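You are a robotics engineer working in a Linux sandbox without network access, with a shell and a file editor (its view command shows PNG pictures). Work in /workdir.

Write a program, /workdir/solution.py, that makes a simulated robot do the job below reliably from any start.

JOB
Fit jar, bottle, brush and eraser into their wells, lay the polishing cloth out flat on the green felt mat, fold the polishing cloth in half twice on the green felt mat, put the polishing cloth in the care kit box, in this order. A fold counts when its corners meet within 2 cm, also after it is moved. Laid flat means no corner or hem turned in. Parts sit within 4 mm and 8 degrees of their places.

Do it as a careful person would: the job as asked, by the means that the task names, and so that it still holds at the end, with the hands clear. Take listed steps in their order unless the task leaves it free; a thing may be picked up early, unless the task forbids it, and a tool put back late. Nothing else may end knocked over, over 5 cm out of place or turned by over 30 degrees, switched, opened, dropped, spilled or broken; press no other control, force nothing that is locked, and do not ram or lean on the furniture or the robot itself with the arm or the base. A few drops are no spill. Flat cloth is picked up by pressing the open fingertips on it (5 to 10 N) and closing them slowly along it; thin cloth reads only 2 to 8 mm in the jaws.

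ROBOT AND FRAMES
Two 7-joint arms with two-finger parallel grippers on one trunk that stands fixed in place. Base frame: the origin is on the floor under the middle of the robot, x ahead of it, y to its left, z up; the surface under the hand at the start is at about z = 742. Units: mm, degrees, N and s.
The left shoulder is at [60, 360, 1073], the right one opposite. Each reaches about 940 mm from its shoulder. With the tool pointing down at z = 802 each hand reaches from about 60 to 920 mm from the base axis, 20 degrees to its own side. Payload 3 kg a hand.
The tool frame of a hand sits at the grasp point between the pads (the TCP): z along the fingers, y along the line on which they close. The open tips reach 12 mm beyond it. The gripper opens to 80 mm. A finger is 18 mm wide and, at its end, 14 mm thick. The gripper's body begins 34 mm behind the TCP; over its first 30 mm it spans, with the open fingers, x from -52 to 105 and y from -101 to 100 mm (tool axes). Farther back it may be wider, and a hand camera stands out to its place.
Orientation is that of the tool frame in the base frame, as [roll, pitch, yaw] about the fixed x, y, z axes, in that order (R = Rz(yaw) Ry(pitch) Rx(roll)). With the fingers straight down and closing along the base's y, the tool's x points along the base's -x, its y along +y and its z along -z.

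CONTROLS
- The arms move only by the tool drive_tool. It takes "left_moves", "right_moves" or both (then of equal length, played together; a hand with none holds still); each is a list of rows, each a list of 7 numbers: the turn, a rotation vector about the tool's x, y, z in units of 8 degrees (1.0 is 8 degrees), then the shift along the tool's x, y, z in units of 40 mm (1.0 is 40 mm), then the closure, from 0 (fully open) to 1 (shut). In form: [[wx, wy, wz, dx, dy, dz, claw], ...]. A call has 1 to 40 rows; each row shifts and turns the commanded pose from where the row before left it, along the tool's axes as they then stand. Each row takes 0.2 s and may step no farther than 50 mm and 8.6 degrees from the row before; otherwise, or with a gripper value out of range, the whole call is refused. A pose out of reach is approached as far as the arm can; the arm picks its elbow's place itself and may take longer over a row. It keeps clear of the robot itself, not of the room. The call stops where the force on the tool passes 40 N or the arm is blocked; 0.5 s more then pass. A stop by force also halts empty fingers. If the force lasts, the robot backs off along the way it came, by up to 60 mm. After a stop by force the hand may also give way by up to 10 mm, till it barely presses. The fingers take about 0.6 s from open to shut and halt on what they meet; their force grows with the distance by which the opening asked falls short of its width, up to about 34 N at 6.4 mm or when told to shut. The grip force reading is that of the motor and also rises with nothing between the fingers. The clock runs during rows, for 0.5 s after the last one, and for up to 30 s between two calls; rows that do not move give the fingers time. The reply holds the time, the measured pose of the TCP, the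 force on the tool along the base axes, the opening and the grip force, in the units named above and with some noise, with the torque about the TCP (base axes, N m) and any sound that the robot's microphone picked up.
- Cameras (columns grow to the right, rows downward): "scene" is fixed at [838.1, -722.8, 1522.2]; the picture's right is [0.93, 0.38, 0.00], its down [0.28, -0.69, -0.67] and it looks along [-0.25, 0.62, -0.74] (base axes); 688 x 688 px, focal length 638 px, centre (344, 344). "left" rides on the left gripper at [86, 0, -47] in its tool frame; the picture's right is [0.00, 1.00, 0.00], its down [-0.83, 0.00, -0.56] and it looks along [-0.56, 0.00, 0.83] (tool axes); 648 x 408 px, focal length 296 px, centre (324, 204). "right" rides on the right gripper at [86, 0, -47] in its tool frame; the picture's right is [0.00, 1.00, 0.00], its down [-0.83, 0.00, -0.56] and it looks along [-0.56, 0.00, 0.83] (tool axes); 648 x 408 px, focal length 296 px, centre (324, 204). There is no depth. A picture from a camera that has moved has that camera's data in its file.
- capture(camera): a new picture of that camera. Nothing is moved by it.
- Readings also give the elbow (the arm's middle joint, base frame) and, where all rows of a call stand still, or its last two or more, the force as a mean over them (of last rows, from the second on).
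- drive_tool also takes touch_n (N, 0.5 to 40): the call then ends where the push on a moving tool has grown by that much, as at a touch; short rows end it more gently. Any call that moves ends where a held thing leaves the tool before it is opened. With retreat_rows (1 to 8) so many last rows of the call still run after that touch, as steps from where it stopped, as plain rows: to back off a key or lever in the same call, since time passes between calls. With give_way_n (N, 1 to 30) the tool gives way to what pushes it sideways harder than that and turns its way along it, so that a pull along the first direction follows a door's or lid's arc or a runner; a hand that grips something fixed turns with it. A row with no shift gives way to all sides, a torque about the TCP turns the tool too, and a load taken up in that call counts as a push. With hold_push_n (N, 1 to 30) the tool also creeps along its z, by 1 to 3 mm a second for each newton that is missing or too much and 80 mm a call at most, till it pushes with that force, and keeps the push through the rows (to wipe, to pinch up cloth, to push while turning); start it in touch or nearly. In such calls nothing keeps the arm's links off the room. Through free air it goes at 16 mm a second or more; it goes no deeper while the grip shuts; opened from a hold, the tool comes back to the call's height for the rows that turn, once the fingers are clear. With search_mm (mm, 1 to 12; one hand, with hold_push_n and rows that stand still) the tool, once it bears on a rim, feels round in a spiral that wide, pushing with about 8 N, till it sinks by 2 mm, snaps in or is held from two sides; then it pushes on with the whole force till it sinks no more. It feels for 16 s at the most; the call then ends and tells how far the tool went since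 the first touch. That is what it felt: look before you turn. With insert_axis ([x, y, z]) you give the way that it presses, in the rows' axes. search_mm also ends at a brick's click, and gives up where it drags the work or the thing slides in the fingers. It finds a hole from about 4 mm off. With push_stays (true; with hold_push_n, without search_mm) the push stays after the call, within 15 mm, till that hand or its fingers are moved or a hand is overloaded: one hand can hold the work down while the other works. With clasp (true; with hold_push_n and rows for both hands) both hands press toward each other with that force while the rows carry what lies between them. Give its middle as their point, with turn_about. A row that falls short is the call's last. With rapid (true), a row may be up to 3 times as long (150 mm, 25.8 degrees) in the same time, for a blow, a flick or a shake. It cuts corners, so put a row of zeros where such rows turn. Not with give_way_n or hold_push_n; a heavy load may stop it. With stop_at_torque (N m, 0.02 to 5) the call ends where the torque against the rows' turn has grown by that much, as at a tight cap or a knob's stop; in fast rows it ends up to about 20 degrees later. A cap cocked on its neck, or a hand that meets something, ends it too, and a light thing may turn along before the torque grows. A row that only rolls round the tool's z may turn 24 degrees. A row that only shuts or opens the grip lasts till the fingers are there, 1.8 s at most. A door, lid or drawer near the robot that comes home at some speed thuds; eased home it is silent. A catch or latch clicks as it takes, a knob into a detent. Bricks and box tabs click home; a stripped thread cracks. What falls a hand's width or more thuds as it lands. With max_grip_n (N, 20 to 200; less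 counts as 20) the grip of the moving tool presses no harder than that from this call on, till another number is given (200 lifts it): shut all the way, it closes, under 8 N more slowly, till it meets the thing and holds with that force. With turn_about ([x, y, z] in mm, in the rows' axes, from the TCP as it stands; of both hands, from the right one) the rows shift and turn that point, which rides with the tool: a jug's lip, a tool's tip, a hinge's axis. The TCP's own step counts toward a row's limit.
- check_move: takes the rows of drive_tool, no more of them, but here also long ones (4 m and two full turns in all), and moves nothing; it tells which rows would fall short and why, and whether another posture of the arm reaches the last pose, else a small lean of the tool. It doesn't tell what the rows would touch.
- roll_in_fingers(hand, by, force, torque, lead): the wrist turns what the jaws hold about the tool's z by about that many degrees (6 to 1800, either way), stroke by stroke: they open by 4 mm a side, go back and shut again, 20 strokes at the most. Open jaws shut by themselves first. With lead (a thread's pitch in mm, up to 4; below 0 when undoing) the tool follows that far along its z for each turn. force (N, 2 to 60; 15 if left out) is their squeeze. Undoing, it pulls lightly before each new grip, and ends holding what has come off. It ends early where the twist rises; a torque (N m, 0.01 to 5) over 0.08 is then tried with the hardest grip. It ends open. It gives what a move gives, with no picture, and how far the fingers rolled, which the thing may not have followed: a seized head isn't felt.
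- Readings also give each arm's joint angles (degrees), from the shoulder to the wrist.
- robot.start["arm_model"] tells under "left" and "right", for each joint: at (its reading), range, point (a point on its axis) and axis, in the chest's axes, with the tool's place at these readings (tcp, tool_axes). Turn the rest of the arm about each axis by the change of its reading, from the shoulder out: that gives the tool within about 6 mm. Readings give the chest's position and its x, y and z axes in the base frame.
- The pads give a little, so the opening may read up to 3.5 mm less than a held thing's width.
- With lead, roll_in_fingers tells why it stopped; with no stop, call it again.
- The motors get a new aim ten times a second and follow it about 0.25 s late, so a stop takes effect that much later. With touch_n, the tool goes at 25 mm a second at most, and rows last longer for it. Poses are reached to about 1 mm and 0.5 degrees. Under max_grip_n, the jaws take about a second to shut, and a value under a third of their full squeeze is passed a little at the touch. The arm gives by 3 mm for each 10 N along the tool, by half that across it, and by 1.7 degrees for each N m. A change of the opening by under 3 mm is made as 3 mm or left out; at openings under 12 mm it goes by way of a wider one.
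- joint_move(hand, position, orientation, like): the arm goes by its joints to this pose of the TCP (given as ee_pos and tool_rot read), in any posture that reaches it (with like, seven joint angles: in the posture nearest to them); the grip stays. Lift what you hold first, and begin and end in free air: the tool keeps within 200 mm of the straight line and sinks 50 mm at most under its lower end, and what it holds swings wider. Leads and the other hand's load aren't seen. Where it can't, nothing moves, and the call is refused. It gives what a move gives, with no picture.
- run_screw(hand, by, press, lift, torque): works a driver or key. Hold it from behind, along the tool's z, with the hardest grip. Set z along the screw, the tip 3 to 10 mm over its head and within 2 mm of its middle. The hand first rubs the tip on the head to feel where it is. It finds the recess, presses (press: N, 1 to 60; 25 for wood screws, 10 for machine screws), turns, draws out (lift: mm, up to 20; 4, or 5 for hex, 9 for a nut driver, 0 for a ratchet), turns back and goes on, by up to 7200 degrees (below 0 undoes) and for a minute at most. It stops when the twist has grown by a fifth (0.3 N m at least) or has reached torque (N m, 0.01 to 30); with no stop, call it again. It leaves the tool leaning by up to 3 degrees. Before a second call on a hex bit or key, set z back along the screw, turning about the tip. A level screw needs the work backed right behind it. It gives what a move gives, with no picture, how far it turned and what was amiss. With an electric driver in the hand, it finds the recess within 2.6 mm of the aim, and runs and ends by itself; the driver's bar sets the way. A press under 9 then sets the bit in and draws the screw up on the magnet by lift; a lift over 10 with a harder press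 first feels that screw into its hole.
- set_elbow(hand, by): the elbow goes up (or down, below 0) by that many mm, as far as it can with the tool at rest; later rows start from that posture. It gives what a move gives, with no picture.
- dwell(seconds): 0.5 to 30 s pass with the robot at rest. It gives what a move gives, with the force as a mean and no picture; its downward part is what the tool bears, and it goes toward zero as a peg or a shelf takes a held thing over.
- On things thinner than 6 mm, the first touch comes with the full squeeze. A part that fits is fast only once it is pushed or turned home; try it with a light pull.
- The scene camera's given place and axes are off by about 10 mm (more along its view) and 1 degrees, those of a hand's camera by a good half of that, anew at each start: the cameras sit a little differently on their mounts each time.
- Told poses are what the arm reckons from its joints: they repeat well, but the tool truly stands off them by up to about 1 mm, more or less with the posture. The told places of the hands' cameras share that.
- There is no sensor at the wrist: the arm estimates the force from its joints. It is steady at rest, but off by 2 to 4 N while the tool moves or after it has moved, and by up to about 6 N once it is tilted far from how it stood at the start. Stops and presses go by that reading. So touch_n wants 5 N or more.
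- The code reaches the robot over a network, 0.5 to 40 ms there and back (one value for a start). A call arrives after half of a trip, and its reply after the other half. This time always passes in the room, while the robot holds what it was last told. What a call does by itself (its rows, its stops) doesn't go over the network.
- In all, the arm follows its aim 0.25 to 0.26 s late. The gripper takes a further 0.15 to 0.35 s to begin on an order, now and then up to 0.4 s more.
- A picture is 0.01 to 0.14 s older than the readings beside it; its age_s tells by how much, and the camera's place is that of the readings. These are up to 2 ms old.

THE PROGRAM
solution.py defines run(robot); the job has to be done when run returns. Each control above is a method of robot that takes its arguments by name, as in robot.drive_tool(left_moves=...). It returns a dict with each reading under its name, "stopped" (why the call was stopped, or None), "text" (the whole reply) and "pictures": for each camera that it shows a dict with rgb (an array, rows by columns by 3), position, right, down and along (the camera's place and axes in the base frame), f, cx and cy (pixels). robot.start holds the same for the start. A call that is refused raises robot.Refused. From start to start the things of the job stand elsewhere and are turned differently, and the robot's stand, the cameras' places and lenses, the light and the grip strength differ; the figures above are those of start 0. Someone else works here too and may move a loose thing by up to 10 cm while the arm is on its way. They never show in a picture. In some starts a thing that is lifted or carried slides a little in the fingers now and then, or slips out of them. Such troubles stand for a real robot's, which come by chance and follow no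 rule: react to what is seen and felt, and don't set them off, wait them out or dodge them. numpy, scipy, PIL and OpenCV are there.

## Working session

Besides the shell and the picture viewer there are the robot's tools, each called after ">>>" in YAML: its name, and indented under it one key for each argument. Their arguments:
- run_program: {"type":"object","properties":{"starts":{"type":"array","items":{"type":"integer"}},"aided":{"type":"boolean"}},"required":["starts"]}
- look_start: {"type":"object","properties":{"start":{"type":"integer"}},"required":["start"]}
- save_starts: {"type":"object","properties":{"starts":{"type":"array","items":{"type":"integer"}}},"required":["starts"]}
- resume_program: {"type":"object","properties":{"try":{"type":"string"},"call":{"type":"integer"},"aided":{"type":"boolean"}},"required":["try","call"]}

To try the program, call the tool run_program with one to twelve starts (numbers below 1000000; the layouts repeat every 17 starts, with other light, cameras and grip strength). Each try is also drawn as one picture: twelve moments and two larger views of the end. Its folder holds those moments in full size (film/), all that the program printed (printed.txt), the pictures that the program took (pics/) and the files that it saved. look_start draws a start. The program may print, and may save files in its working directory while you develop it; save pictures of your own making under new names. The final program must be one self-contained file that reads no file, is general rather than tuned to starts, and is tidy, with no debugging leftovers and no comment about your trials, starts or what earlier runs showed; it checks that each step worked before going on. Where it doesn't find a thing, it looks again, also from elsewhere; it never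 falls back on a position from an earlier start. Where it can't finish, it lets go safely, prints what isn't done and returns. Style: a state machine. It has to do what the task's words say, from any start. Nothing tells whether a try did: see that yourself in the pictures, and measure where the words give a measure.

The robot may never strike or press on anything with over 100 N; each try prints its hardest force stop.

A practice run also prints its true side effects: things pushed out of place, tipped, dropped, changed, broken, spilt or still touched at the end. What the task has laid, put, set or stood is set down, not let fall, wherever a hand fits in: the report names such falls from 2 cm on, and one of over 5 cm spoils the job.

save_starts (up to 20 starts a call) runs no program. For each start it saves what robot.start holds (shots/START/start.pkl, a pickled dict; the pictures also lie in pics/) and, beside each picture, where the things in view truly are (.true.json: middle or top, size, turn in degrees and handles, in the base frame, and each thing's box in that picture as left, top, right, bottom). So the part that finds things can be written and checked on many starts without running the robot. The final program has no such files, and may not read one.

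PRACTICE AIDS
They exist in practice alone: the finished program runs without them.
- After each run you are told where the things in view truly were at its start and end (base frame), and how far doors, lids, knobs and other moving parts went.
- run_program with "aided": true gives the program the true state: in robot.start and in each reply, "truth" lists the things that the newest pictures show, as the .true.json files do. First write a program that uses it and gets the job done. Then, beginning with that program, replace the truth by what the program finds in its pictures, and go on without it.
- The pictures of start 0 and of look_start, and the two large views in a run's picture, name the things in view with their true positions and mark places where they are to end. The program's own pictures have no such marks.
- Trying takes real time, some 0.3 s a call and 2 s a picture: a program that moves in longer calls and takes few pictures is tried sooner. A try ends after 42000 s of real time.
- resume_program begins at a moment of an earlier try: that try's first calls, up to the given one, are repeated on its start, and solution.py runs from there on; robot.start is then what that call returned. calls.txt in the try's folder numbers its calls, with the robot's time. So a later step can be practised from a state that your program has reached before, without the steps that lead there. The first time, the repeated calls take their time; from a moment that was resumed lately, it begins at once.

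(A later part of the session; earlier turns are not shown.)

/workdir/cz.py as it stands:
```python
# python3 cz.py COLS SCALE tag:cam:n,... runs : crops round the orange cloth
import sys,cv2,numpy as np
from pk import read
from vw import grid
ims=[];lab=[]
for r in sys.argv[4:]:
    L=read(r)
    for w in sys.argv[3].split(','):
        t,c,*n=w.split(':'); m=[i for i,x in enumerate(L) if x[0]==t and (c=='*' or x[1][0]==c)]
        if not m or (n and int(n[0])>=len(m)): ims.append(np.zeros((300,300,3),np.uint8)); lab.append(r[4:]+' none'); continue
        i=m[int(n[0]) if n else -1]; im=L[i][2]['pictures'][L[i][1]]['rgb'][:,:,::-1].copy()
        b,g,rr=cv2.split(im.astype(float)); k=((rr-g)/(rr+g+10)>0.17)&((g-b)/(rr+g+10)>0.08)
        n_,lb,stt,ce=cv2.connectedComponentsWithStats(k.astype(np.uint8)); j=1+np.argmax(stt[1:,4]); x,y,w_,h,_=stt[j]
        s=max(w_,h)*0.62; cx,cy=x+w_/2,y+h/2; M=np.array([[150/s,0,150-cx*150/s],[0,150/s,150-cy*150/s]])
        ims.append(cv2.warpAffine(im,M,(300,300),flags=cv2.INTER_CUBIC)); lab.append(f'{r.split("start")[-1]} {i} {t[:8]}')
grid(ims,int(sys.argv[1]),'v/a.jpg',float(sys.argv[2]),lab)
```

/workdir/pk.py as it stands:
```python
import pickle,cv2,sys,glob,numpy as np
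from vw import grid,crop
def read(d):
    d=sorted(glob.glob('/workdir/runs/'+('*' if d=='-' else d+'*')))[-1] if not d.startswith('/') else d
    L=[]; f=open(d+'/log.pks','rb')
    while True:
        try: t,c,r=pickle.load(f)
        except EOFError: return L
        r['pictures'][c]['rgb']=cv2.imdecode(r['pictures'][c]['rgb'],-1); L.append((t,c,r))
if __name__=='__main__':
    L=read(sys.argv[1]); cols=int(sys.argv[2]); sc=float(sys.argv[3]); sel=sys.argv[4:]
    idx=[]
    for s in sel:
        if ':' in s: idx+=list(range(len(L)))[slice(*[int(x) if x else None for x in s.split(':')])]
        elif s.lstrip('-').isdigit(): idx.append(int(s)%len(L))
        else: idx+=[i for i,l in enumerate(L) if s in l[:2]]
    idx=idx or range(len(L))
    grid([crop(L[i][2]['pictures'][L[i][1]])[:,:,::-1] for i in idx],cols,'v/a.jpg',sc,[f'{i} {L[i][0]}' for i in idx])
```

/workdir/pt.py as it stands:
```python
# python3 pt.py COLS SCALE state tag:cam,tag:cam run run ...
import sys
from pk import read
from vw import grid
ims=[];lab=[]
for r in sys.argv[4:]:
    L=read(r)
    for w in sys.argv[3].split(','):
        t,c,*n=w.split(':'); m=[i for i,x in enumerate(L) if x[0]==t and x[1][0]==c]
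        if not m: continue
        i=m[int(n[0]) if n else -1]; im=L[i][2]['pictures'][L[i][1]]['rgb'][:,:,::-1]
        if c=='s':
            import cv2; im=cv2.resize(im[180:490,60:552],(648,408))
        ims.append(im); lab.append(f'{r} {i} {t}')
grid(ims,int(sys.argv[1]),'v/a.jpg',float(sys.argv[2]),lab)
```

>>> run_program:
  starts: [356,357,358,359,360,361,362,363,364,365,366,367]
  aided: true

```text
start 356: the program ran to its end; ended at 415 s after 281 calls; force stops 0; side effects: none; picture: runs/136_start356/film.png
truly, at the start (base frame, mm): shoe cream jar middle [576.0, -161.0, 763.0], turned -24.0 degrees; sole wash bottle middle [564.0, -26.0, 788.0], turned 89.0 degrees; polish brush middle [755.0, -20.0, 760.0], turned 97.0 degrees; suede eraser middle [730.0, -126.0, 758.0], turned -45.0 degrees; polishing cloth middle [741.0, 130.0, 753.0], its own corners [[636.0, 217.0, 744.0], [563.0, 106.0, 743.0], [849.0, 75.0, 743.0], [914.0, 169.0, 750.0]], 39% lying open; green felt mat top [710.0, -65.0, 742.0], turned 90.0 degrees; care kit box top [616.0, -370.0, 746.0], turned -90.0 degrees; number one cube middle [580.0, 490.0, 754.0], turned -96.0 degrees; harbour style block middle [642.0, 495.0, 754.0], turned -87.0 degrees; care kit box middle [655.0, -370.0, 755.0], turned -90.0 degrees
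truly, at the end (base frame, mm): shoe cream jar middle [758.0, -304.0, 771.0], turned -28.0 degrees; sole wash bottle middle [758.0, -362.0, 796.0], turned 89.0 degrees; polish brush middle [773.0, -427.0, 768.0], turned 90.0 degrees; suede eraser middle [736.0, -428.0, 766.0], turned -90.0 degrees; polishing cloth middle [590.0, -341.0, 751.0], its own corners [[516.0, -271.0, 747.0], [522.0, -273.0, 757.0], [516.0, -274.0, 753.0], [516.0, -271.0, 749.0]], 26% lying open; green felt mat top [710.0, -65.0, 742.0], turned 90.0 degrees; care kit box top [616.0, -370.0, 746.0], turned -90.0 degrees; number one cube middle [580.0, 490.0, 754.0], turned -96.0 degrees; dune style block middle [580.0, 580.0, 754.0], turned -90.0 degrees; harbour style block middle [642.0, 495.0, 754.0], turned -87.0 degrees; number zero cube middle [642.0, 580.0, 754.0], turned -82.0 degrees; care kit box middle [655.0, -370.0, 755.0], turned -90.0 degrees; meadow style block middle [704.0, 580.0, 754.0], turned -88.0 degrees; sale header middle [780.0, 510.0, 781.0], turned -90.0 degrees; header rack middle [780.0, 510.0, 750.0], turned -90.0 degrees
inspect_part smooth_cloth smooth_cloth centre_cloth fold_once fold_twice square_packet take_packet stow_packet check_packet jog_packet check_packet check_parts Done.

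start 357: the program ran to its end; ended at 521 s after 356 calls; force stops 0; side effects: none; picture: runs/136_start357/film.png
truly, at the start (base frame, mm): shoe cream jar middle [779.0, 175.0, 763.0], turned 117.0 degrees; sole wash bottle middle [700.0, -106.0, 788.0], turned -44.0 degrees; polish brush middle [730.0, 13.0, 760.0], turned -164.0 degrees; suede eraser middle [550.0, 39.0, 758.0], turned -73.0 degrees; polishing cloth middle [722.0, 337.0, 753.0], its own corners [[606.0, 411.0, 744.0], [550.0, 291.0, 743.0], [836.0, 297.0, 743.0], [887.0, 400.0, 749.0]], 40% lying open; green felt mat top [710.0, 35.0, 742.0], turned 90.0 degrees; care kit box top [616.0, -270.0, 746.0], turned -90.0 degrees; care kit box middle [655.0, -270.0, 755.0], turned -90.0 degrees; number one cube middle [580.0, 590.0, 754.0], turned -96.0 degrees
truly, at the end (base frame, mm): shoe cream jar middle [757.0, -203.0, 771.0], turned 101.0 degrees; sole wash bottle middle [758.0, -262.0, 796.0], turned -44.0 degrees; polish brush middle [773.0, -328.0, 768.0], turned -90.0 degrees; suede eraser middle [735.0, -328.0, 766.0], turned -90.0 degrees; polishing cloth middle [592.0, -242.0, 751.0], its own corners [[530.0, -171.0, 747.0], [516.0, -176.0, 755.0], [516.0, -174.0, 753.0], [527.0, -172.0, 748.0]], 26% lying open; green felt mat top [710.0, 35.0, 742.0], turned 90.0 degrees; care kit box top [616.0, -270.0, 746.0], turned -90.0 degrees; care kit box middle [655.0, -270.0, 755.0], turned -90.0 degrees
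stand_part inspect_part inspect_part smooth_cloth smooth_cloth centre_cloth fold_once fold_twice fold_twice fold_twice square_packet take_packet stow_packet check_packet jog_packet check_packet check_parts Done.

start 358: the program ran to its end; ended at 410 s after 283 calls; force stops 0; side effects: none; picture: runs/136_start358/film.png
truly, at the start (base frame, mm): shoe cream jar middle [771.0, 137.0, 763.0], turned 8.0 degrees; sole wash bottle middle [644.0, 92.0, 788.0], turned 176.0 degrees; polish brush middle [727.0, -63.0, 760.0], turned -42.0 degrees; suede eraser middle [636.0, -26.0, 758.0], turned 113.0 degrees; polishing cloth middle [732.0, 289.0, 753.0], its own corners [[635.0, 385.0, 744.0], [553.0, 282.0, 743.0], [834.0, 224.0, 743.0], [907.0, 314.0, 749.0]], 39% lying open; green felt mat top [710.0, 35.0, 742.0], turned 90.0 degrees; care kit box top [616.0, -270.0, 746.0], turned -90.0 degrees; care kit box middle [655.0, -270.0, 755.0], turned -90.0 degrees; number one cube middle [580.0, 590.0, 754.0], turned -96.0 degrees; harbour style block middle [642.0, 595.0, 754.0], turned -87.0 degrees; sale header middle [780.0, 610.0, 781.0], turned -90.0 degrees; dune style block middle [580.0, 680.0, 754.0], turned -90.0 degrees; header rack middle [780.0, 610.0, 750.0], turned -90.0 degrees; number zero cube middle [642.0, 680.0, 754.0], turned -82.0 degrees; meadow style block middle [704.0, 680.0, 754.0], turned -88.0 degrees
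truly, at the end (base frame, mm): shoe cream jar middle [758.0, -204.0, 771.0], turned -4.0 degrees; sole wash bottle middle [757.0, -262.0, 796.0], turned 179.0 degrees; polish brush middle [773.0, -328.0, 768.0], turned -90.0 degrees; suede eraser middle [735.0, -328.0, 766.0], turned 90.0 degrees; polishing cloth middle [588.0, -242.0, 750.0], its own corners [[516.0, -171.0, 747.0], [520.0, -171.0, 757.0], [516.0, -172.0, 757.0], [516.0, -173.0, 749.0]], 26% lying open; green felt mat top [710.0, 35.0, 742.0], turned 90.0 degrees; care kit box top [616.0, -270.0, 746.0], turned -90.0 degrees; number one cube middle [580.0, 590.0, 754.0], turned -96.0 degrees; harbour style block middle [642.0, 595.0, 754.0], turned -87.0 degrees; dune style block middle [580.0, 680.0, 754.0], turned -90.0 degrees; care kit box middle [655.0, -270.0, 755.0], turned -90.0 degrees; number zero cube middle [642.0, 680.0, 754.0], turned -82.0 degrees
stand_part inspect_part smooth_cloth smooth_cloth centre_cloth fold_once fold_twice square_packet take_packet stow_packet check_packet jog_packet check_packet check_parts Done.

start 359: the program ran to its end; ended at 392 s after 260 calls; force stops 0; side effects: none; picture: runs/136_start359/film.png
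truly, at the start (base frame, mm): shoe cream jar middle [651.0, -90.0, 763.0], turned 116.0 degrees; sole wash bottle middle [700.0, 81.0, 788.0], turned -176.0 degrees; polish brush middle [536.0, -148.0, 760.0], turned -88.0 degrees; suede eraser middle [670.0, -206.0, 758.0], turned -46.0 degrees; polishing cloth middle [694.0, 240.0, 753.0], its own corners [[586.0, 324.0, 744.0], [517.0, 210.0, 743.0], [804.0, 189.0, 743.0], [865.0, 286.0, 746.0]], 40% lying open; green felt mat top [710.0, -65.0, 742.0], turned 90.0 degrees; care kit box top [616.0, -370.0, 746.0], turned -90.0 degrees; care kit box middle [655.0, -370.0, 755.0], turned -90.0 degrees; number one cube middle [580.0, 490.0, 754.0], turned -96.0 degrees; harbour style block middle [642.0, 495.0, 754.0], turned -87.0 degrees
truly, at the end (base frame, mm): shoe cream jar middle [758.0, -304.0, 771.0], turned 116.0 degrees; sole wash bottle middle [758.0, -361.0, 796.0], turned -176.0 degrees; polish brush middle [774.0, -428.0, 768.0], turned -90.0 degrees; suede eraser middle [736.0, -427.0, 766.0], turned 90.0 degrees; polishing cloth middle [590.0, -342.0, 751.0], its own corners [[516.0, -275.0, 747.0], [518.0, -271.0, 756.0], [516.0, -274.0, 749.0], [516.0, -279.0, 749.0]], 26% lying open; green felt mat top [710.0, -65.0, 742.0], turned 90.0 degrees; care kit box top [616.0, -370.0, 746.0], turned -90.0 degrees; number one cube middle [580.0, 490.0, 754.0], turned -96.0 degrees; dune style block middle [580.0, 580.0, 754.0], turned -90.0 degrees; harbour style block middle [642.0, 495.0, 754.0], turned -87.0 degrees; number zero cube middle [642.0, 580.0, 754.0], turned -82.0 degrees; care kit box middle [655.0, -370.0, 755.0], turned -90.0 degrees; meadow style block middle [704.0, 580.0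, 754.0], turned -88.0 degrees; sale header middle [780.0, 510.0, 781.0], turned -90.0 degrees; header rack middle [780.0, 510.0, 750.0], turned -90.0 degrees
smooth_cloth smooth_cloth centre_cloth fold_once fold_twice square_packet take_packet stow_packet check_packet jog_packet check_packet check_parts Done.

start 360: the program ran to its end; ended at 375 s after 257 calls; force stops 0; side effects: none; picture: runs/136_start360/film.png
truly, at the start (base frame, mm): shoe cream jar middle [721.0, 160.0, 763.0], turned -170.0 degrees; sole wash bottle middle [563.0, -6.0, 788.0], turned 32.0 degrees; polish brush middle [727.0, 20.0, 760.0], turned -111.0 degrees; suede eraser middle [626.0, 75.0, 758.0], turned 134.0 degrees; polishing cloth middle [722.0, 270.0, 753.0], its own corners [[614.0, 352.0, 744.0], [546.0, 240.0, 743.0], [833.0, 219.0, 743.0], [892.0, 317.0, 747.0]], 38% lying open; green felt mat top [710.0, 35.0, 742.0], turned 90.0 degrees; care kit box top [616.0, -270.0, 746.0], turned -90.0 degrees; care kit box middle [655.0, -270.0, 755.0], turned -90.0 degrees; number one cube middle [580.0, 590.0, 754.0], turned -96.0 degrees; harbour style block middle [642.0, 595.0, 754.0], turned -87.0 degrees; sale header middle [780.0, 610.0, 781.0], turned -90.0 degrees; dune style block middle [580.0, 680.0, 754.0], turned -90.0 degrees; header rack middle [780.0, 610.0, 750.0], turned -90.0 degrees
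truly, at the end (base frame, mm): shoe cream jar middle [758.0, -205.0, 771.0], turned -170.0 degrees; sole wash bottle middle [758.0, -261.0, 796.0], turned 32.0 degrees; polish brush middle [773.0, -328.0, 768.0], turned -90.0 degrees; suede eraser middle [736.0, -328.0, 766.0], turned 90.0 degrees; polishing cloth middle [589.0, -241.0, 750.0], its own corners [[516.0, -171.0, 747.0], [520.0, -173.0, 757.0], [516.0, -171.0, 751.0], [516.0, -171.0, 749.0]], 27% lying open; green felt mat top [710.0, 35.0, 742.0], turned 90.0 degrees; care kit box top [616.0, -270.0, 746.0], turned -90.0 degrees; number one cube middle [580.0, 590.0, 754.0], turned -96.0 degrees; harbour style block middle [642.0, 595.0, 754.0], turned -87.0 degrees; dune style block middle [580.0, 680.0, 754.0], turned -90.0 degrees; care kit box middle [655.0, -270.0, 755.0], turned -90.0 degrees; number zero cube middle [642.0, 680.0, 754.0], turned -82.0 degrees
smooth_cloth smooth_cloth centre_cloth fold_once fold_twice square_packet take_packet stow_packet check_packet jog_packet check_packet check_parts Done.

start 361: the program ran to its end; ended at 429 s after 290 calls; force stops 0; side effects: none; picture: runs/136_start361/film.png
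truly, at the start (base frame, mm): shoe cream jar middle [575.0, 49.0, 763.0], turned 173.0 degrees; sole wash bottle middle [753.0, 34.0, 788.0], turned 107.0 degrees; polish brush middle [727.0, -106.0, 760.0], turned 113.0 degrees; suede eraser middle [575.0, -182.0, 758.0], turned 45.0 degrees; polishing cloth middle [705.0, 215.0, 753.0], its own corners [[593.0, 294.0, 744.0], [530.0, 177.0, 743.0], [818.0, 170.0, 743.0], [873.0, 269.0, 750.0]], 38% lying open; green felt mat top [710.0, -65.0, 742.0], turned 90.0 degrees; care kit box top [616.0, -370.0, 746.0], turned -90.0 degrees; care kit box middle [655.0, -370.0, 755.0], turned -90.0 degrees; number one cube middle [580.0, 490.0, 754.0], turned -96.0 degrees; harbour style block middle [642.0, 495.0, 754.0], turned -87.0 degrees; sale header middle [780.0, 510.0, 781.0], turned -90.0 degrees; dune style block middle [580.0, 580.0, 754.0], turned -90.0 degrees; header rack middle [780.0, 510.0, 750.0], turned -90.0 degrees
truly, at the end (base frame, mm): shoe cream jar middle [758.0, -304.0, 771.0], turned 173.0 degrees; sole wash bottle middle [757.0, -362.0, 796.0], turned 107.0 degrees; polish brush middle [773.0, -428.0, 768.0], turned 90.0 degrees; suede eraser middle [736.0, -427.0, 766.0], turned 90.0 degrees; polishing cloth middle [589.0, -342.0, 751.0], its own corners [[516.0, -272.0, 747.0], [518.0, -271.0, 756.0], [516.0, -274.0, 750.0], [516.0, -275.0, 749.0]], 26% lying open; green felt mat top [710.0, -65.0, 742.0], turned 90.0 degrees; care kit box top [616.0, -370.0, 746.0], turned -90.0 degrees; number one cube middle [580.0, 490.0, 754.0], turned -96.0 degrees; dune style block middle [580.0, 580.0, 754.0], turned -90.0 degrees; harbour style block middle [642.0, 495.0, 754.0], turned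 -87.0 degrees; number zero cube middle [642.0, 580.0, 754.0], turned -82.0 degrees; care kit box middle [655.0, -370.0, 755.0], turned -90.0 degrees; meadow style block middle [704.0, 580.0, 754.0], turned -88.0 degrees; sale header middle [780.0, 510.0, 781.0], turned -90.0 degrees; header rack middle [780.0, 510.0, 750.0], turned -90.0 degrees
smooth_cloth smooth_cloth centre_cloth fold_once fold_twice square_packet square_packet take_packet stow_packet check_packet jog_packet check_packet check_parts Done.

start 362: the program ran to its end; ended at 513 s after 355 calls; force stops 0; side effects: none; picture: runs/136_start362/film.png
truly, at the start (base frame, mm): shoe cream jar middle [588.0, 87.0, 763.0], turned 40.0 degrees; sole wash bottle middle [768.0, -9.0, 788.0], turned -25.0 degrees; polish brush middle [497.0, -53.0, 760.0], turned 88.0 degrees; suede eraser middle [638.0, 172.0, 758.0], turned -173.0 degrees; polishing cloth middle [704.0, 321.0, 753.0], its own corners [[604.0, 415.0, 744.0], [526.0, 306.0, 743.0], [809.0, 261.0, 743.0], [877.0, 352.0, 747.0]], 39% lying open; green felt mat top [710.0, 35.0, 742.0], turned 90.0 degrees; care kit box top [616.0, -270.0, 746.0], turned -90.0 degrees; care kit box middle [655.0, -270.0, 755.0], turned -90.0 degrees; number one cube middle [580.0, 590.0, 754.0], turned -96.0 degrees; harbour style block middle [642.0, 595.0, 754.0], turned -87.0 degrees; sale header middle [780.0, 610.0, 781.0], turned -90.0 degrees
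truly, at the end (base frame, mm): shoe cream jar middle [757.0, -204.0, 771.0], turned 36.0 degrees; sole wash bottle middle [758.0, -262.0, 796.0], turned -26.0 degrees; polish brush middle [774.0, -327.0, 768.0], turned 90.0 degrees; suede eraser middle [736.0, -329.0, 766.0], turned 90.0 degrees; polishing cloth middle [596.0, -247.0, 753.0], its own corners [[517.0, -171.0, 747.0], [555.0, -182.0, 762.0], [523.0, -194.0, 754.0], [516.0, -171.0, 748.0]], 28% lying open; green felt mat top [710.0, 35.0, 742.0], turned 90.0 degrees; care kit box top [616.0, -270.0, 746.0], turned -90.0 degrees; number one cube middle [580.0, 590.0, 754.0], turned -96.0 degrees; harbour style block middle [642.0, 595.0, 754.0], turned -87.0 degrees; dune style block middle [580.0, 680.0, 754.0], turned -90.0 degrees; care kit box middle [655.0, -270.0, 755.0], turned -90.0 degrees
smooth_cloth smooth_cloth centre_cloth fold_once fold_twice fold_twice square_packet square_packet square_packet square_packet take_packet stow_packet check_packet jog_packet check_packet check_parts Done.

start 363: the program ran to its end; ended at 387 s after 262 calls; force stops 0; side effects: none; picture: runs/136_start363/film.png
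truly, at the start (base frame, mm): shoe cream jar middle [612.0, 60.0, 763.0], turned 175.0 degrees; sole wash bottle middle [605.0, -69.0, 788.0], turned 27.0 degrees; polish brush middle [724.0, -10.0, 760.0], turned 103.0 degrees; suede eraser middle [579.0, -191.0, 758.0], turned 137.0 degrees; polishing cloth middle [695.0, 200.0, 753.0], its own corners [[602.0, 300.0, 744.0], [516.0, 198.0, 743.0], [795.0, 133.0, 743.0], [871.0, 218.0, 750.0]], 39% lying open; green felt mat top [710.0, -65.0, 742.0], turned 90.0 degrees; care kit box top [616.0, -370.0, 746.0], turned -90.0 degrees; care kit box middle [655.0, -370.0, 755.0], turned -90.0 degrees; number one cube middle [580.0, 490.0, 754.0], turned -96.0 degrees; harbour style block middle [642.0, 495.0, 754.0], turned -87.0 degrees
truly, at the end (base frame, mm): shoe cream jar middle [757.0, -304.0, 771.0], turned 175.0 degrees; sole wash bottle middle [757.0, -362.0, 796.0], turned 27.0 degrees; polish brush middle [773.0, -427.0, 768.0], turned 89.0 degrees; suede eraser middle [735.0, -428.0, 766.0], turned -90.0 degrees; polishing cloth middle [588.0, -342.0, 751.0], its own corners [[516.0, -271.0, 747.0], [523.0, -272.0, 756.0], [517.0, -271.0, 756.0], [516.0, -273.0, 749.0]], 26% lying open; green felt mat top [710.0, -65.0, 742.0], turned 90.0 degrees; care kit box top [616.0, -370.0, 746.0], turned -90.0 degrees; harbour style block middle [642.0, 495.0, 754.0], turned -87.0 degrees; care kit box middle [655.0, -370.0, 755.0], turned -90.0 degrees; sale header middle [780.0, 510.0, 781.0], turned -90.0 degrees
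smooth_cloth smooth_cloth centre_cloth fold_once fold_twice square_packet take_packet stow_packet check_packet jog_packet check_packet check_parts Done.

start 364: the program ran to its end; ended at 395 s after 268 calls; force stops 1, the hardest at 52 N; side effects: none; picture: runs/136_start364/film.png
truly, at the start (base frame, mm): shoe cream jar middle [579.0, 15.0, 763.0], turned 118.0 degrees; sole wash bottle middle [666.0, -115.0, 788.0], turned -130.0 degrees; polish brush middle [592.0, -186.0, 760.0], turned 101.0 degrees; suede eraser middle [764.0, -23.0, 758.0], turned 144.0 degrees; polishing cloth middle [734.0, 223.0, 753.0], its own corners [[631.0, 314.0, 744.0], [555.0, 206.0, 743.0], [839.0, 164.0, 743.0], [907.0, 258.0, 749.0]], 39% lying open; green felt mat top [710.0, -65.0, 742.0], turned 90.0 degrees; care kit box top [616.0, -370.0, 746.0], turned -90.0 degrees; care kit box middle [655.0, -370.0, 755.0], turned -90.0 degrees; harbour style block middle [642.0, 495.0, 754.0], turned -87.0 degrees; sale header middle [780.0, 510.0, 781.0], turned -90.0 degrees; number one cube middle [580.0, 490.0, 754.0], turned -96.0 degrees
truly, at the end (base frame, mm): shoe cream jar middle [758.0, -304.0, 771.0], turned 118.0 degrees; sole wash bottle middle [758.0, -362.0, 796.0], turned -130.0 degrees; polish brush middle [773.0, -428.0, 768.0], turned 90.0 degrees; suede eraser middle [735.0, -427.0, 766.0], turned 90.0 degrees; polishing cloth middle [589.0, -341.0, 751.0], its own corners [[516.0, -272.0, 747.0], [519.0, -271.0, 757.0], [516.0, -273.0, 750.0], [516.0, -273.0, 749.0]], 26% lying open; green felt mat top [710.0, -65.0, 742.0], turned 90.0 degrees; care kit box top [616.0, -370.0, 746.0], turned -90.0 degrees; number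 one cube middle [580.0, 490.0, 754.0], turned -96.0 degrees; harbour style block middle [642.0, 495.0, 754.0], turned -87.0 degrees; care kit box middle [655.0, -370.0, 755.0], turned -90.0 degrees
smooth_cloth smooth_cloth centre_cloth fold_once fold_twice square_packet take_packet stow_packet check_packet jog_packet check_packet check_parts Done.

start 365: the program ran to its end; ended at 428 s after 305 calls; force stops 0; side effects: none; picture: runs/136_start365/film.png
truly, at the start (base frame, mm): shoe cream jar middle [708.0, 9.0, 763.0], turned -91.0 degrees; sole wash bottle middle [650.0, 120.0, 788.0], turned -131.0 degrees; polish brush middle [580.0, 39.0, 760.0], turned 120.0 degrees; suede eraser middle [791.0, -45.0, 758.0], turned 76.0 degrees; polishing cloth middle [785.0, 337.0, 753.0], its own corners [[663.0, 399.0, 744.0], [617.0, 274.0, 743.0], [902.0, 307.0, 743.0], [945.0, 411.0, 750.0]], 39% lying open; green felt mat top [760.0, 35.0, 742.0], turned 90.0 degrees; care kit box top [666.0, -270.0, 746.0], turned -90.0 degrees; care kit box middle [705.0, -270.0, 755.0], turned -90.0 degrees
truly, at the end (base frame, mm): shoe cream jar middle [808.0, -204.0, 771.0], turned -91.0 degrees; sole wash bottle middle [808.0, -262.0, 796.0], turned -131.0 degrees; polish brush middle [823.0, -327.0, 768.0], turned 90.0 degrees; suede eraser middle [785.0, -327.0, 766.0], turned 90.0 degrees; polishing cloth middle [639.0, -242.0, 750.0], its own corners [[570.0, -171.0, 747.0], [572.0, -171.0, 756.0], [567.0, -172.0, 754.0], [566.0, -171.0, 749.0]], 26% lying open; green felt mat top [760.0, 35.0, 742.0], turned 90.0 degrees; care kit box top [666.0, -270.0, 746.0], turned -90.0 degrees; number one cube middle [630.0, 590.0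, 754.0], turned -96.0 degrees; harbour style block middle [692.0, 595.0, 754.0], turned -87.0 degrees; care kit box middle [705.0, -270.0, 755.0], turned -90.0 degrees
inspect_part smooth_cloth smooth_cloth centre_cloth fold_once fold_twice square_packet square_packet take_packet stow_packet check_packet jog_packet check_packet check_parts Done.

start 366: the program ran to its end; ended at 435 s after 287 calls; force stops 0; side effects: none; picture: runs/136_start366/film.png
truly, at the start (base frame, mm): shoe cream jar middle [517.0, 17.0, 763.0], turned 84.0 degrees; sole wash bottle middle [618.0, -121.0, 788.0], turned 137.0 degrees; polish brush middle [494.0, -106.0, 760.0], turned -112.0 degrees; suede eraser middle [749.0, -63.0, 758.0], turned -33.0 degrees; polishing cloth middle [725.0, 167.0, 753.0], its own corners [[631.0, 265.0, 744.0], [546.0, 163.0, 743.0], [826.0, 99.0, 743.0], [900.0, 189.0, 748.0]], 39% lying open; green felt mat top [710.0, -115.0, 742.0], turned 90.0 degrees; care kit box top [616.0, -420.0, 746.0], turned -90.0 degrees; care kit box middle [655.0, -420.0, 755.0], turned -90.0 degrees; number one cube middle [580.0, 440.0, 754.0], turned -96.0 degrees; harbour style block middle [642.0, 445.0, 754.0], turned -87.0 degrees
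truly, at the end (base frame, mm): shoe cream jar middle [758.0, -354.0, 771.0], turned 84.0 degrees; sole wash bottle middle [758.0, -411.0, 796.0], turned 137.0 degrees; polish brush middle [774.0, -477.0, 768.0], turned -90.0 degrees; suede eraser middle [734.0, -478.0, 766.0], turned -90.0 degrees; polishing cloth middle [591.0, -391.0, 752.0], its own corners [[517.0, -321.0, 747.0], [516.0, -321.0, 752.0], [535.0, -321.0, 750.0], [521.0, -331.0, 749.0]], 26% lying open; green felt mat top [710.0, -115.0, 742.0], turned 90.0 degrees; care kit box top [616.0, -420.0, 746.0], turned -90.0 degrees; number one cube middle [580.0, 440.0, 754.0], turned -96.0 degrees; dune style block middle [580.0, 530.0, 754.0], turned -90.0 degrees; harbour style block middle [642.0, 445.0, 754.0], turned -87.0 degrees; number zero cube middle [642.0, 530.0, 754.0], turned -82.0 degrees; care kit box middle [655.0, -420.0, 755.0], turned -90.0 degrees; meadow style block middle [704.0, 530.0, 754.0], turned -88.0 degrees; sale header middle [780.0, 460.0, 781.0], turned -90.0 degrees; header rack middle [780.0, 460.0, 750.0], turned -90.0 degrees
smooth_cloth smooth_cloth centre_cloth fold_once fold_twice fold_twice square_packet take_packet stow_packet check_packet jog_packet check_packet check_parts Done.

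start 367: the program ran to its end; ended at 412 s after 265 calls; force stops 0; side effects: none; picture: runs/136_start367/film.png
truly, at the start (base frame, mm): shoe cream jar middle [736.0, -103.0, 763.0], turned 54.0 degrees; sole wash bottle middle [649.0, -152.0, 788.0], turned -33.0 degrees; polish brush middle [583.0, -143.0, 760.0], turned -86.0 degrees; suede eraser middle [587.0, -61.0, 758.0], turned -165.0 degrees; polishing cloth middle [727.0, 243.0, 753.0], its own corners [[623.0, 332.0, 744.0], [550.0, 220.0, 743.0], [834.0, 187.0, 743.0], [899.0, 279.0, 749.0]], 39% lying open; green felt mat top [710.0, -15.0, 742.0], turned 90.0 degrees; care kit box top [616.0, -320.0, 746.0], turned -90.0 degrees; care kit box middle [655.0, -320.0, 755.0], turned -90.0 degrees; number one cube middle [580.0, 540.0, 754.0], turned -96.0 degrees; harbour style block middle [642.0, 545.0, 754.0], turned -87.0 degrees; sale header middle [780.0, 560.0, 781.0], turned -90.0 degrees
truly, at the end (base frame, mm): shoe cream jar middle [758.0, -255.0, 771.0], turned 54.0 degrees; sole wash bottle middle [758.0, -312.0, 796.0], turned -33.0 degrees; polish brush middle [772.0, -378.0, 768.0], turned -90.0 degrees; suede eraser middle [735.0, -379.0, 766.0], turned 90.0 degrees; polishing cloth middle [589.0, -292.0, 750.0], its own corners [[516.0, -221.0, 747.0], [519.0, -221.0, 758.0], [516.0, -224.0, 758.0], [516.0, -223.0, 749.0]], 27% lying open; green felt mat top [710.0, -15.0, 742.0], turned 90.0 degrees; care kit box top [616.0, -320.0, 746.0], turned -90.0 degrees; number one cube middle [580.0, 540.0, 754.0], turned -96.0 degrees; harbour style block middle [642.0, 545.0, 754.0], turned -87.0 degrees; dune style block middle [580.0, 630.0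, 754.0], turned -90.0 degrees; care kit box middle [655.0, -320.0, 755.0], turned -90.0 degrees; number zero cube middle [642.0, 630.0, 754.0], turned -82.0 degrees; meadow style block middle [704.0, 630.0, 754.0], turned -88.0 degrees; sale header middle [780.0, 560.0, 781.0], turned -90.0 degrees
inspect_part smooth_cloth smooth_cloth centre_cloth fold_once fold_twice square_packet take_packet stow_packet check_packet jog_packet check_packet check_parts Done.
```

```bash
cd /workdir && cat > all.sh <<'E'
python3 rep.py $1_ && python3 lay.py $1_; grep -o "missing.*" runs/$1_*/trace.txt | sed "s/runs.$1_start//;s/.trace.txt//;s/missing//;s/ share//" | tr '\n' ';'
E
sh all.sh 136
```

```text
356 415s t5 i4 insp | sm2 ce F1 F2 tp jog | f1 9/3 | 7.5/3.9 | pp18 tp15 ck22 ck11 |  
357 520s t6 i4 stand insp insp | sm2 ce F1 F23 tp jog | f1 7/3 8/7 | 5.8/2.5 7.2/3.0 5.5/3.5 | pp23 tp19 ck18 ck16 |  
358 410s t5 i4 stand insp | sm2 ce F1 F2 tp jog | f1 7/4 | 5.5/3.5 | pp11 tp15 ck17 ck10 |  
359 391s t4 i4 | sm2 ce F1 F2 tp jog | f1 9/4 | 5.9/5.6 | pp14 tp14 ck14 ck10 |  
360 375s t4 i4 | sm2 ce F1 F2 tp jog | f1 11/7 | 6.0/3.5 | pp14 tp15 ck18 ck10 |  
361 428s t4 i4 | sm2 ce F1 F2 tp jog | f1 8/4 8/5 | 6.3/5.9 | pp11 pp12 tp15 ck14 ck9 |  
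362 512s t4 i5 | sm2 ce F1 F22 tp jog | f1 8/5 8/6 | 11.1/3.5 4.9/3.5 | pp13 pp25 pp24 pp42 pp39 pp41 tp43 ck56 ck42 |  
363 386s t4 i4 | sm2 ce F1 F2 tp jog | f1 7/4 | 6.2/3.8 | pp11 tp16 ck18 ck11 |  
364 395s t4 i4 | sm2 ce F1 F2 tp jog | f1 8/4 | 5.5/4.6 | pp15 tp15 ck11 ck10 | F2#180  
365 428s t5 i4 insp | sm2 ce F1 F2 tp jog | f1 7/5 | 5.6/3.5 | pp11 pp11 tp9 ck19 ck9 |  
366 435s t4 i4 | sm2 ce F1 F22 tp jog | f1 9/5 8/2 | 5.8/1.9 6.5/4.0 | pp15 tp17 ck21 ck19 |  
367 411s t5 i4 insp | sm2 ce F1 F2 tp jog | f1 7/5 | 5.8/4.8 | pp10 tp12 ck15 ck11 |  
136 356     2,  1  -2,  4 -11,  2 | -11,  4 -16,  6 -19, -1 |   0,  0  -2,  2  -6, -3 | 15 22 11
136 357     4,  2  14,  6  12, 13 |  -6,  4   1, 14  -3, 17 |   1,  3   8, 12   6, 13 | 19 18 16
136 358     0,  3  -3,  1  -4, -1 |  -9,  5 -11,  3 -14,  0 |  -1,  1  -1,  1  -3, -3 | 15 17 10
136 359     1,  2   3,  1   1,  4 | -10,  4  -7,  1 -10, -4 |  -3,  3   1, -1   1, -4 | 14 14 10
136 360     1,  2   1,  2  -5,  2 |  -8,  5 -10,  4 -16,  1 |   0,  0   0,  0  -4, -1 | 15 18 10
136 361    -2, -1  -2,  2  -8,  2 |  -9,  4  -8,  4 -10, -1 |  -2,  2  -1,  1  -1, -2 | 15 14 9
136 362    -1,  5 -19, 13 -38, 13 |  -8,  5 -37,  9 -51,-21 |   1,  1 -21, 12 -35,-19 | 43 56 42
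136 363     1,  4   0, -3  -4, -3 |  -9,  5 -10,  0 -16, -4 |  -1,  1  -1, -1  -6, -4 | 16 18 11
136 364     6,  1   8,  0   7,  3 |  -7,  3  -5,  2  -8, -2 |  -1,  1  -1,  1  -1, -3 | 15 11 10
136 365     0,  0  -2,  2  -3,  3 |  -8,  6 -13,  6 -17,  1 |   3,  3   1,  3  -1, -1 | 9 19 9
136 366    -4,  3  -2, -8   4,  8 | -13,  5 -11,-16   1,  0 | -10,  4 -13,-13   1,  1 | 17 21 19
136 367     0,  0   0,  4  -2,  1 |  -9,  4 -11,  3 -12, -2 |  -1,  1  -2,  2  -2, -2 | 12 15 11
median      0,  2  -1,  2  -3,  2 |  -9,  5 -10,  3 -13, -1 |  -1,  1  -1,  1  -2, -2 |
sd          3,  2   7,  5  12,  5 |   2,  1   9,  7  12,  8 |   3,  1   7,  6  10,  7 |
356: 13.9 0.267;357: 7.2 0.275;358: 8.1 0.275;359: 13.5 0.269;360: 12.5 0.274;361: 18.3 0.262;361: 14.5 0.258;362: 24.8 0.249;362: 21.2 0.257;362: 21.2 0.265;362: 24.3 0.267;363: 8.5 0.271;364: 9.4 0.275;365: 20.6 0.260;365: 7.1 0.269;366: 12.0 0.266;367: 9.4 0.276;
```

```bash
cd /workdir && python3 cz.py 7 0.9 'Dlift:r,over:r,risen:r,after:r,place_packet:*:0,place_packet:*:1,place_packet:*:2,square_packet:*:0,place_packet:*:3,place_packet:*:4,place_packet:*:5,place_packet:*:-1,check_packet:*:0,check_packet:*:-1' 136_start362 136_start366; grep "@\|> cloth\|==" runs/136_start362/trace.txt | tail -48 | cut -c1-200
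```

```text
== study_cloth  (after call 99)
   > cloth share 0.394 yaw -2.1 [700. 324.] [[604, 415], [529, 274], [846, 262], [884, 348]] [160, 317, 94, 288, 286, 363] TRUE ([134, 287, 114, 280, 256, 354], (0.39, 773.0))
== smooth_cloth  (after call 104)
== study_cloth  (after call 112)
   > cloth share 0.742 yaw -9.3 [667.   4.] [[552, 141], [499, -98], [814, -95], [841, 88]] [245, 315, 185, 294, 353, 389] TRUE ([211, 288, 179, 293, 316, 379], (0.73, 765.0))
== smooth_cloth  (after call 120)
== study_cloth  (after call 130)
   > cloth share 1.005 yaw -1.4 [686. 262.] [[547, 416], [522, 119], [821, 107], [841, 412]] [298, 299, 306, 294, 413, 433] TRUE ([299, 301, 306, 293, 414, 434], (1.0, 751.0))
== centre_cloth  (after call 136)
== study_cloth  (after call 144)
   > cloth share 1.008 yaw -0.9 [666. 102.] [[525, 256], [502, -42], [803, -51], [819, 254]] [299, 301, 305, 294, 414, 434] TRUE ([300, 303, 306, 292, 415, 434], (0.99, 751.0))
== fold_once  (after call 152)
   @ pinched [[544, 258, 744], [521, -44, 743], [791, -49, 743], [798, 257, 743]] 762.0 o [2.2, 2.2] [669, 219, 758]
== place_strip  (after call 169)
   > cloth share 0.520 yaw -3.0 [595. 108.] [[524, 265], [507, -45], [659, -48], [671, 263]] [310, 152, 311, 147, 341, 349] TRUE ([303, 5, 306, 9, 298, 311], (0.53, 762.0))
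== fold_twice  (after call 174)
== place_strip  (after call 192)
   > cloth share 0.507 yaw -2.4 [594. 107.] [[520, 257], [509, -35], [659, -41], [670, 256]] [292, 150, 297, 150, 329, 333] TRUE ([295, 6, 298, 9, 290, 303], (0.51, 765.0))
== fold_twice  (after call 197)
   @ Dlift [[666, 248, 743], [654, 5, 777], [652, 4, 784], [670, 256, 743]] 810.0 o [3.5] [531, 7, 792]
   @ over [[665, 252, 743], [662, 210, 753], [660, 210, 759], [669, 260, 743]] 787.0 o [3.9] [541, 214, 768]
   @ risen [[665, 252, 743], [667, 248, 758], [667, 252, 756], [669, 260, 744]] 784.0 o [5.9] [539, 188, 802]
   @ after [[664, 266, 743], [666, 265, 756], [668, 268, 752], [668, 274, 745]] 776.0 o [60.3] [540, 216, 804]
== place_packet  (after call 223)
   > cloth share 0.252 yaw 2.2 [597. 195.] [[518, 264], [529, 134], [675, 123], [666, 274]] [130, 146, 151, 148, 211, 196] TRUE ([13, 5, 9, 9, 10, 14], (0.26, 776.0))
== place_packet  (after call 236)
   > cloth share 0.249 yaw 0.0 [612.  53.] [[535, 125], [547, -9], [685, -22], [684, 129]] [135, 139, 151, 149, 210, 194] TRUE ([12, 5, 9, 9, 10, 14], (0.26, 775.0))
== square_packet  (after call 239)
== place_packet  (after call 249)
   > cloth share 0.260 yaw 2.3 [585.  31.] [[511, 103], [518, -37], [663, -39], [657, 111]] [140, 145, 150, 146, 208, 203] TRUE ([20, 10, 16, 7, 13, 25], (0.26, 774.0))
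== place_packet  (after call 262)
   > cloth share 0.257 yaw -0.5 [610.  48.] [[540, 125], [540, -17], [683, -29], [688, 122]] [142, 144, 151, 148, 210, 203] TRUE ([21, 9, 16, 7, 13, 25], (0.26, 775.0))
== square_packet  (after call 265)
== place_packet  (after call 275)
   > cloth share 0.267 yaw 0.0 [578.  20.] [[509, 97], [506, -48], [653, -52], [655, 99]] [145, 147, 151, 146, 207, 209] TRUE ([41, 21, 22, 5, 23, 42], (0.27, 782.0))
== place_packet  (after call 288)
   > cloth share 0.265 yaw -0.8 [610.  49.] [[542, 127], [535, -18], [683, -25], [689, 124]] [145, 148, 149, 147, 207, 209] TRUE ([39, 19, 22, 5, 22, 40], (0.28, 782.0))
== square_packet  (after call 291)
== place_packet  (after call 301)
   > cloth share 0.267 yaw 1.2 [604.  44.] [[533, 118], [535, -24], [681, -26], [681, 122]] [142, 146, 148, 148, 206, 206] TRUE ([40, 22, 21, 5, 22, 42], (0.28, 780.0))
== square_packet  (after call 306)
== take_packet  (after call 320)
   > cloth share 0.265 yaw 0.5 [603.  44.] [[533, 118], [535, -24], [681, -26], [681, 121]] [142, 146, 147, 148, 206, 206] TRUE ([43, 19, 24, 5, 27, 41], (0.28, 780.0))
== stow_packet  (after call 334)
== check_packet  (after call 337)
== jog_packet  (after call 340)
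== check_packet  (after call 347)
== check_parts  (after call 350)
```

View /workdir/v/a.jpg

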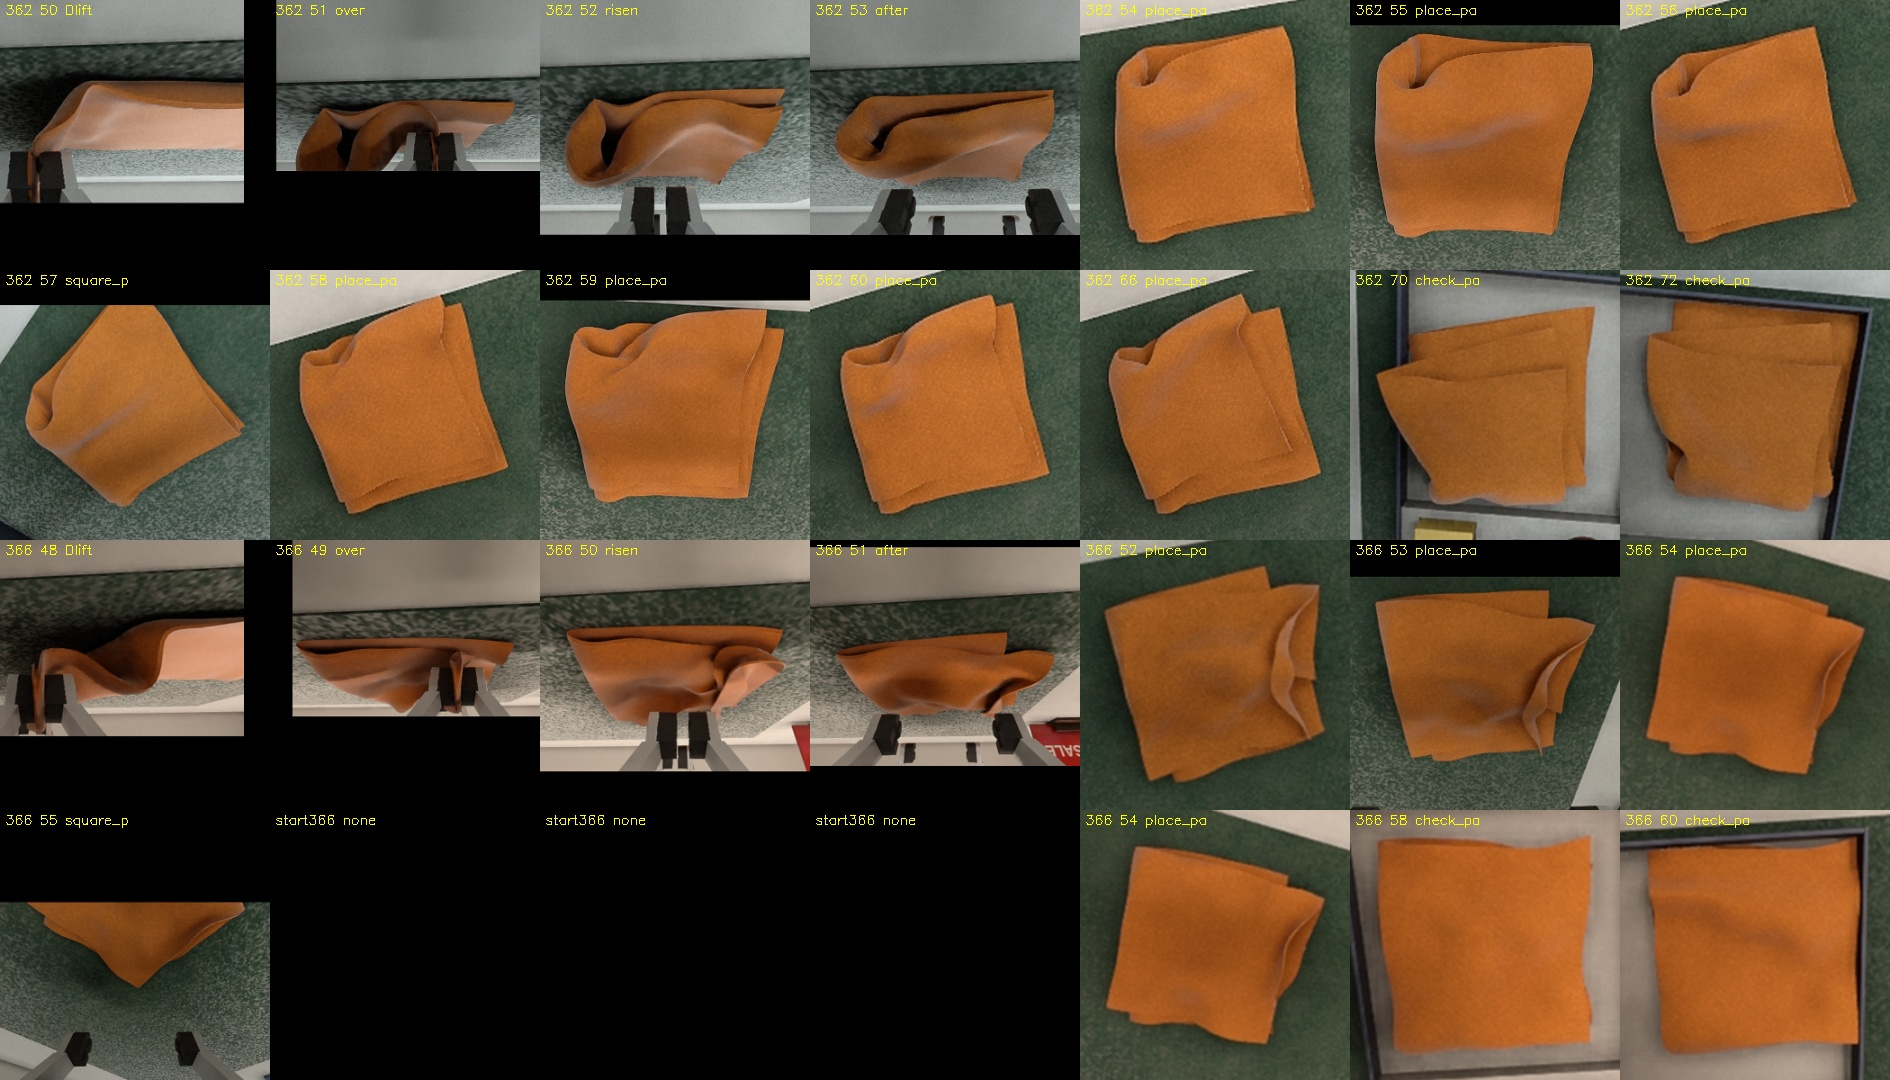

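```bash
cd /workdir && python3 pt.py 3 1.0 'fold_twice:r:-2,fold_twice:l:-2,Dlift:r' 136_start362 136_start360 135_start344; grep -h "truth polishing" runs/136_start36[0-4]/trace.txt | awk '{print $(NF-1),$NF}' | tr '\n' ';' | cut -c1-1500
```

```text
0.38 774.0;0.73 765.0;0.99 752.0;1.0 751.0;0.87 764.0;0.51 762.0;0.45 807.0;0.45 807.0;0.26 783.0;0.28 766.0;0.27 763.0;0.28 760.0;0.28 760.0;0.27 772.0;0.27 768.0;0.38 774.0;0.73 766.0;1.0 753.0;0.99 752.0;0.87 762.0;0.52 762.0;0.51 762.0;0.44 804.0;0.44 804.0;0.25 779.0;0.27 779.0;0.26 772.0;0.27 772.0;0.26 763.0;0.26 762.0;0.26 778.0;0.26 776.0;0.39 773.0;0.73 765.0;1.0 751.0;0.99 751.0;0.89 762.0;0.53 762.0;0.51 765.0;0.44 810.0;0.44 810.0;0.24 787.0;0.25 784.0;0.26 776.0;0.26 775.0;0.26 774.0;0.26 775.0;0.27 782.0;0.28 782.0;0.28 780.0;0.28 780.0;0.27 803.0;0.28 790.0;0.39 775.0;0.73 766.0;1.0 753.0;0.98 749.0;0.88 762.0;0.51 762.0;0.43 803.0;0.43 803.0;0.26 777.0;0.26 770.0;0.27 765.0;0.29 762.0;0.28 762.0;0.26 771.0;0.26 770.0;0.39 774.0;0.72 766.0;0.99 754.0;0.98 752.0;0.89 762.0;0.51 762.0;0.43 805.0;0.43 805.0;0.26 782.0;0.27 770.0;0.28 765.0;0.27 762.0;0.27 762.0;0.26 777.0;0.26 770.0;Traceback (most recent call last):
  File "/workdir/pt.py", line 11, in <module>
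    i=m[int(n[0]) if n else -1]; im=L[i][2]['pictures'][L[i][1]]['rgb'][:,:,::-1]
      ~^^^^^^^^^^^^^^^^^^^^^^^^
IndexError: list index out of range
```

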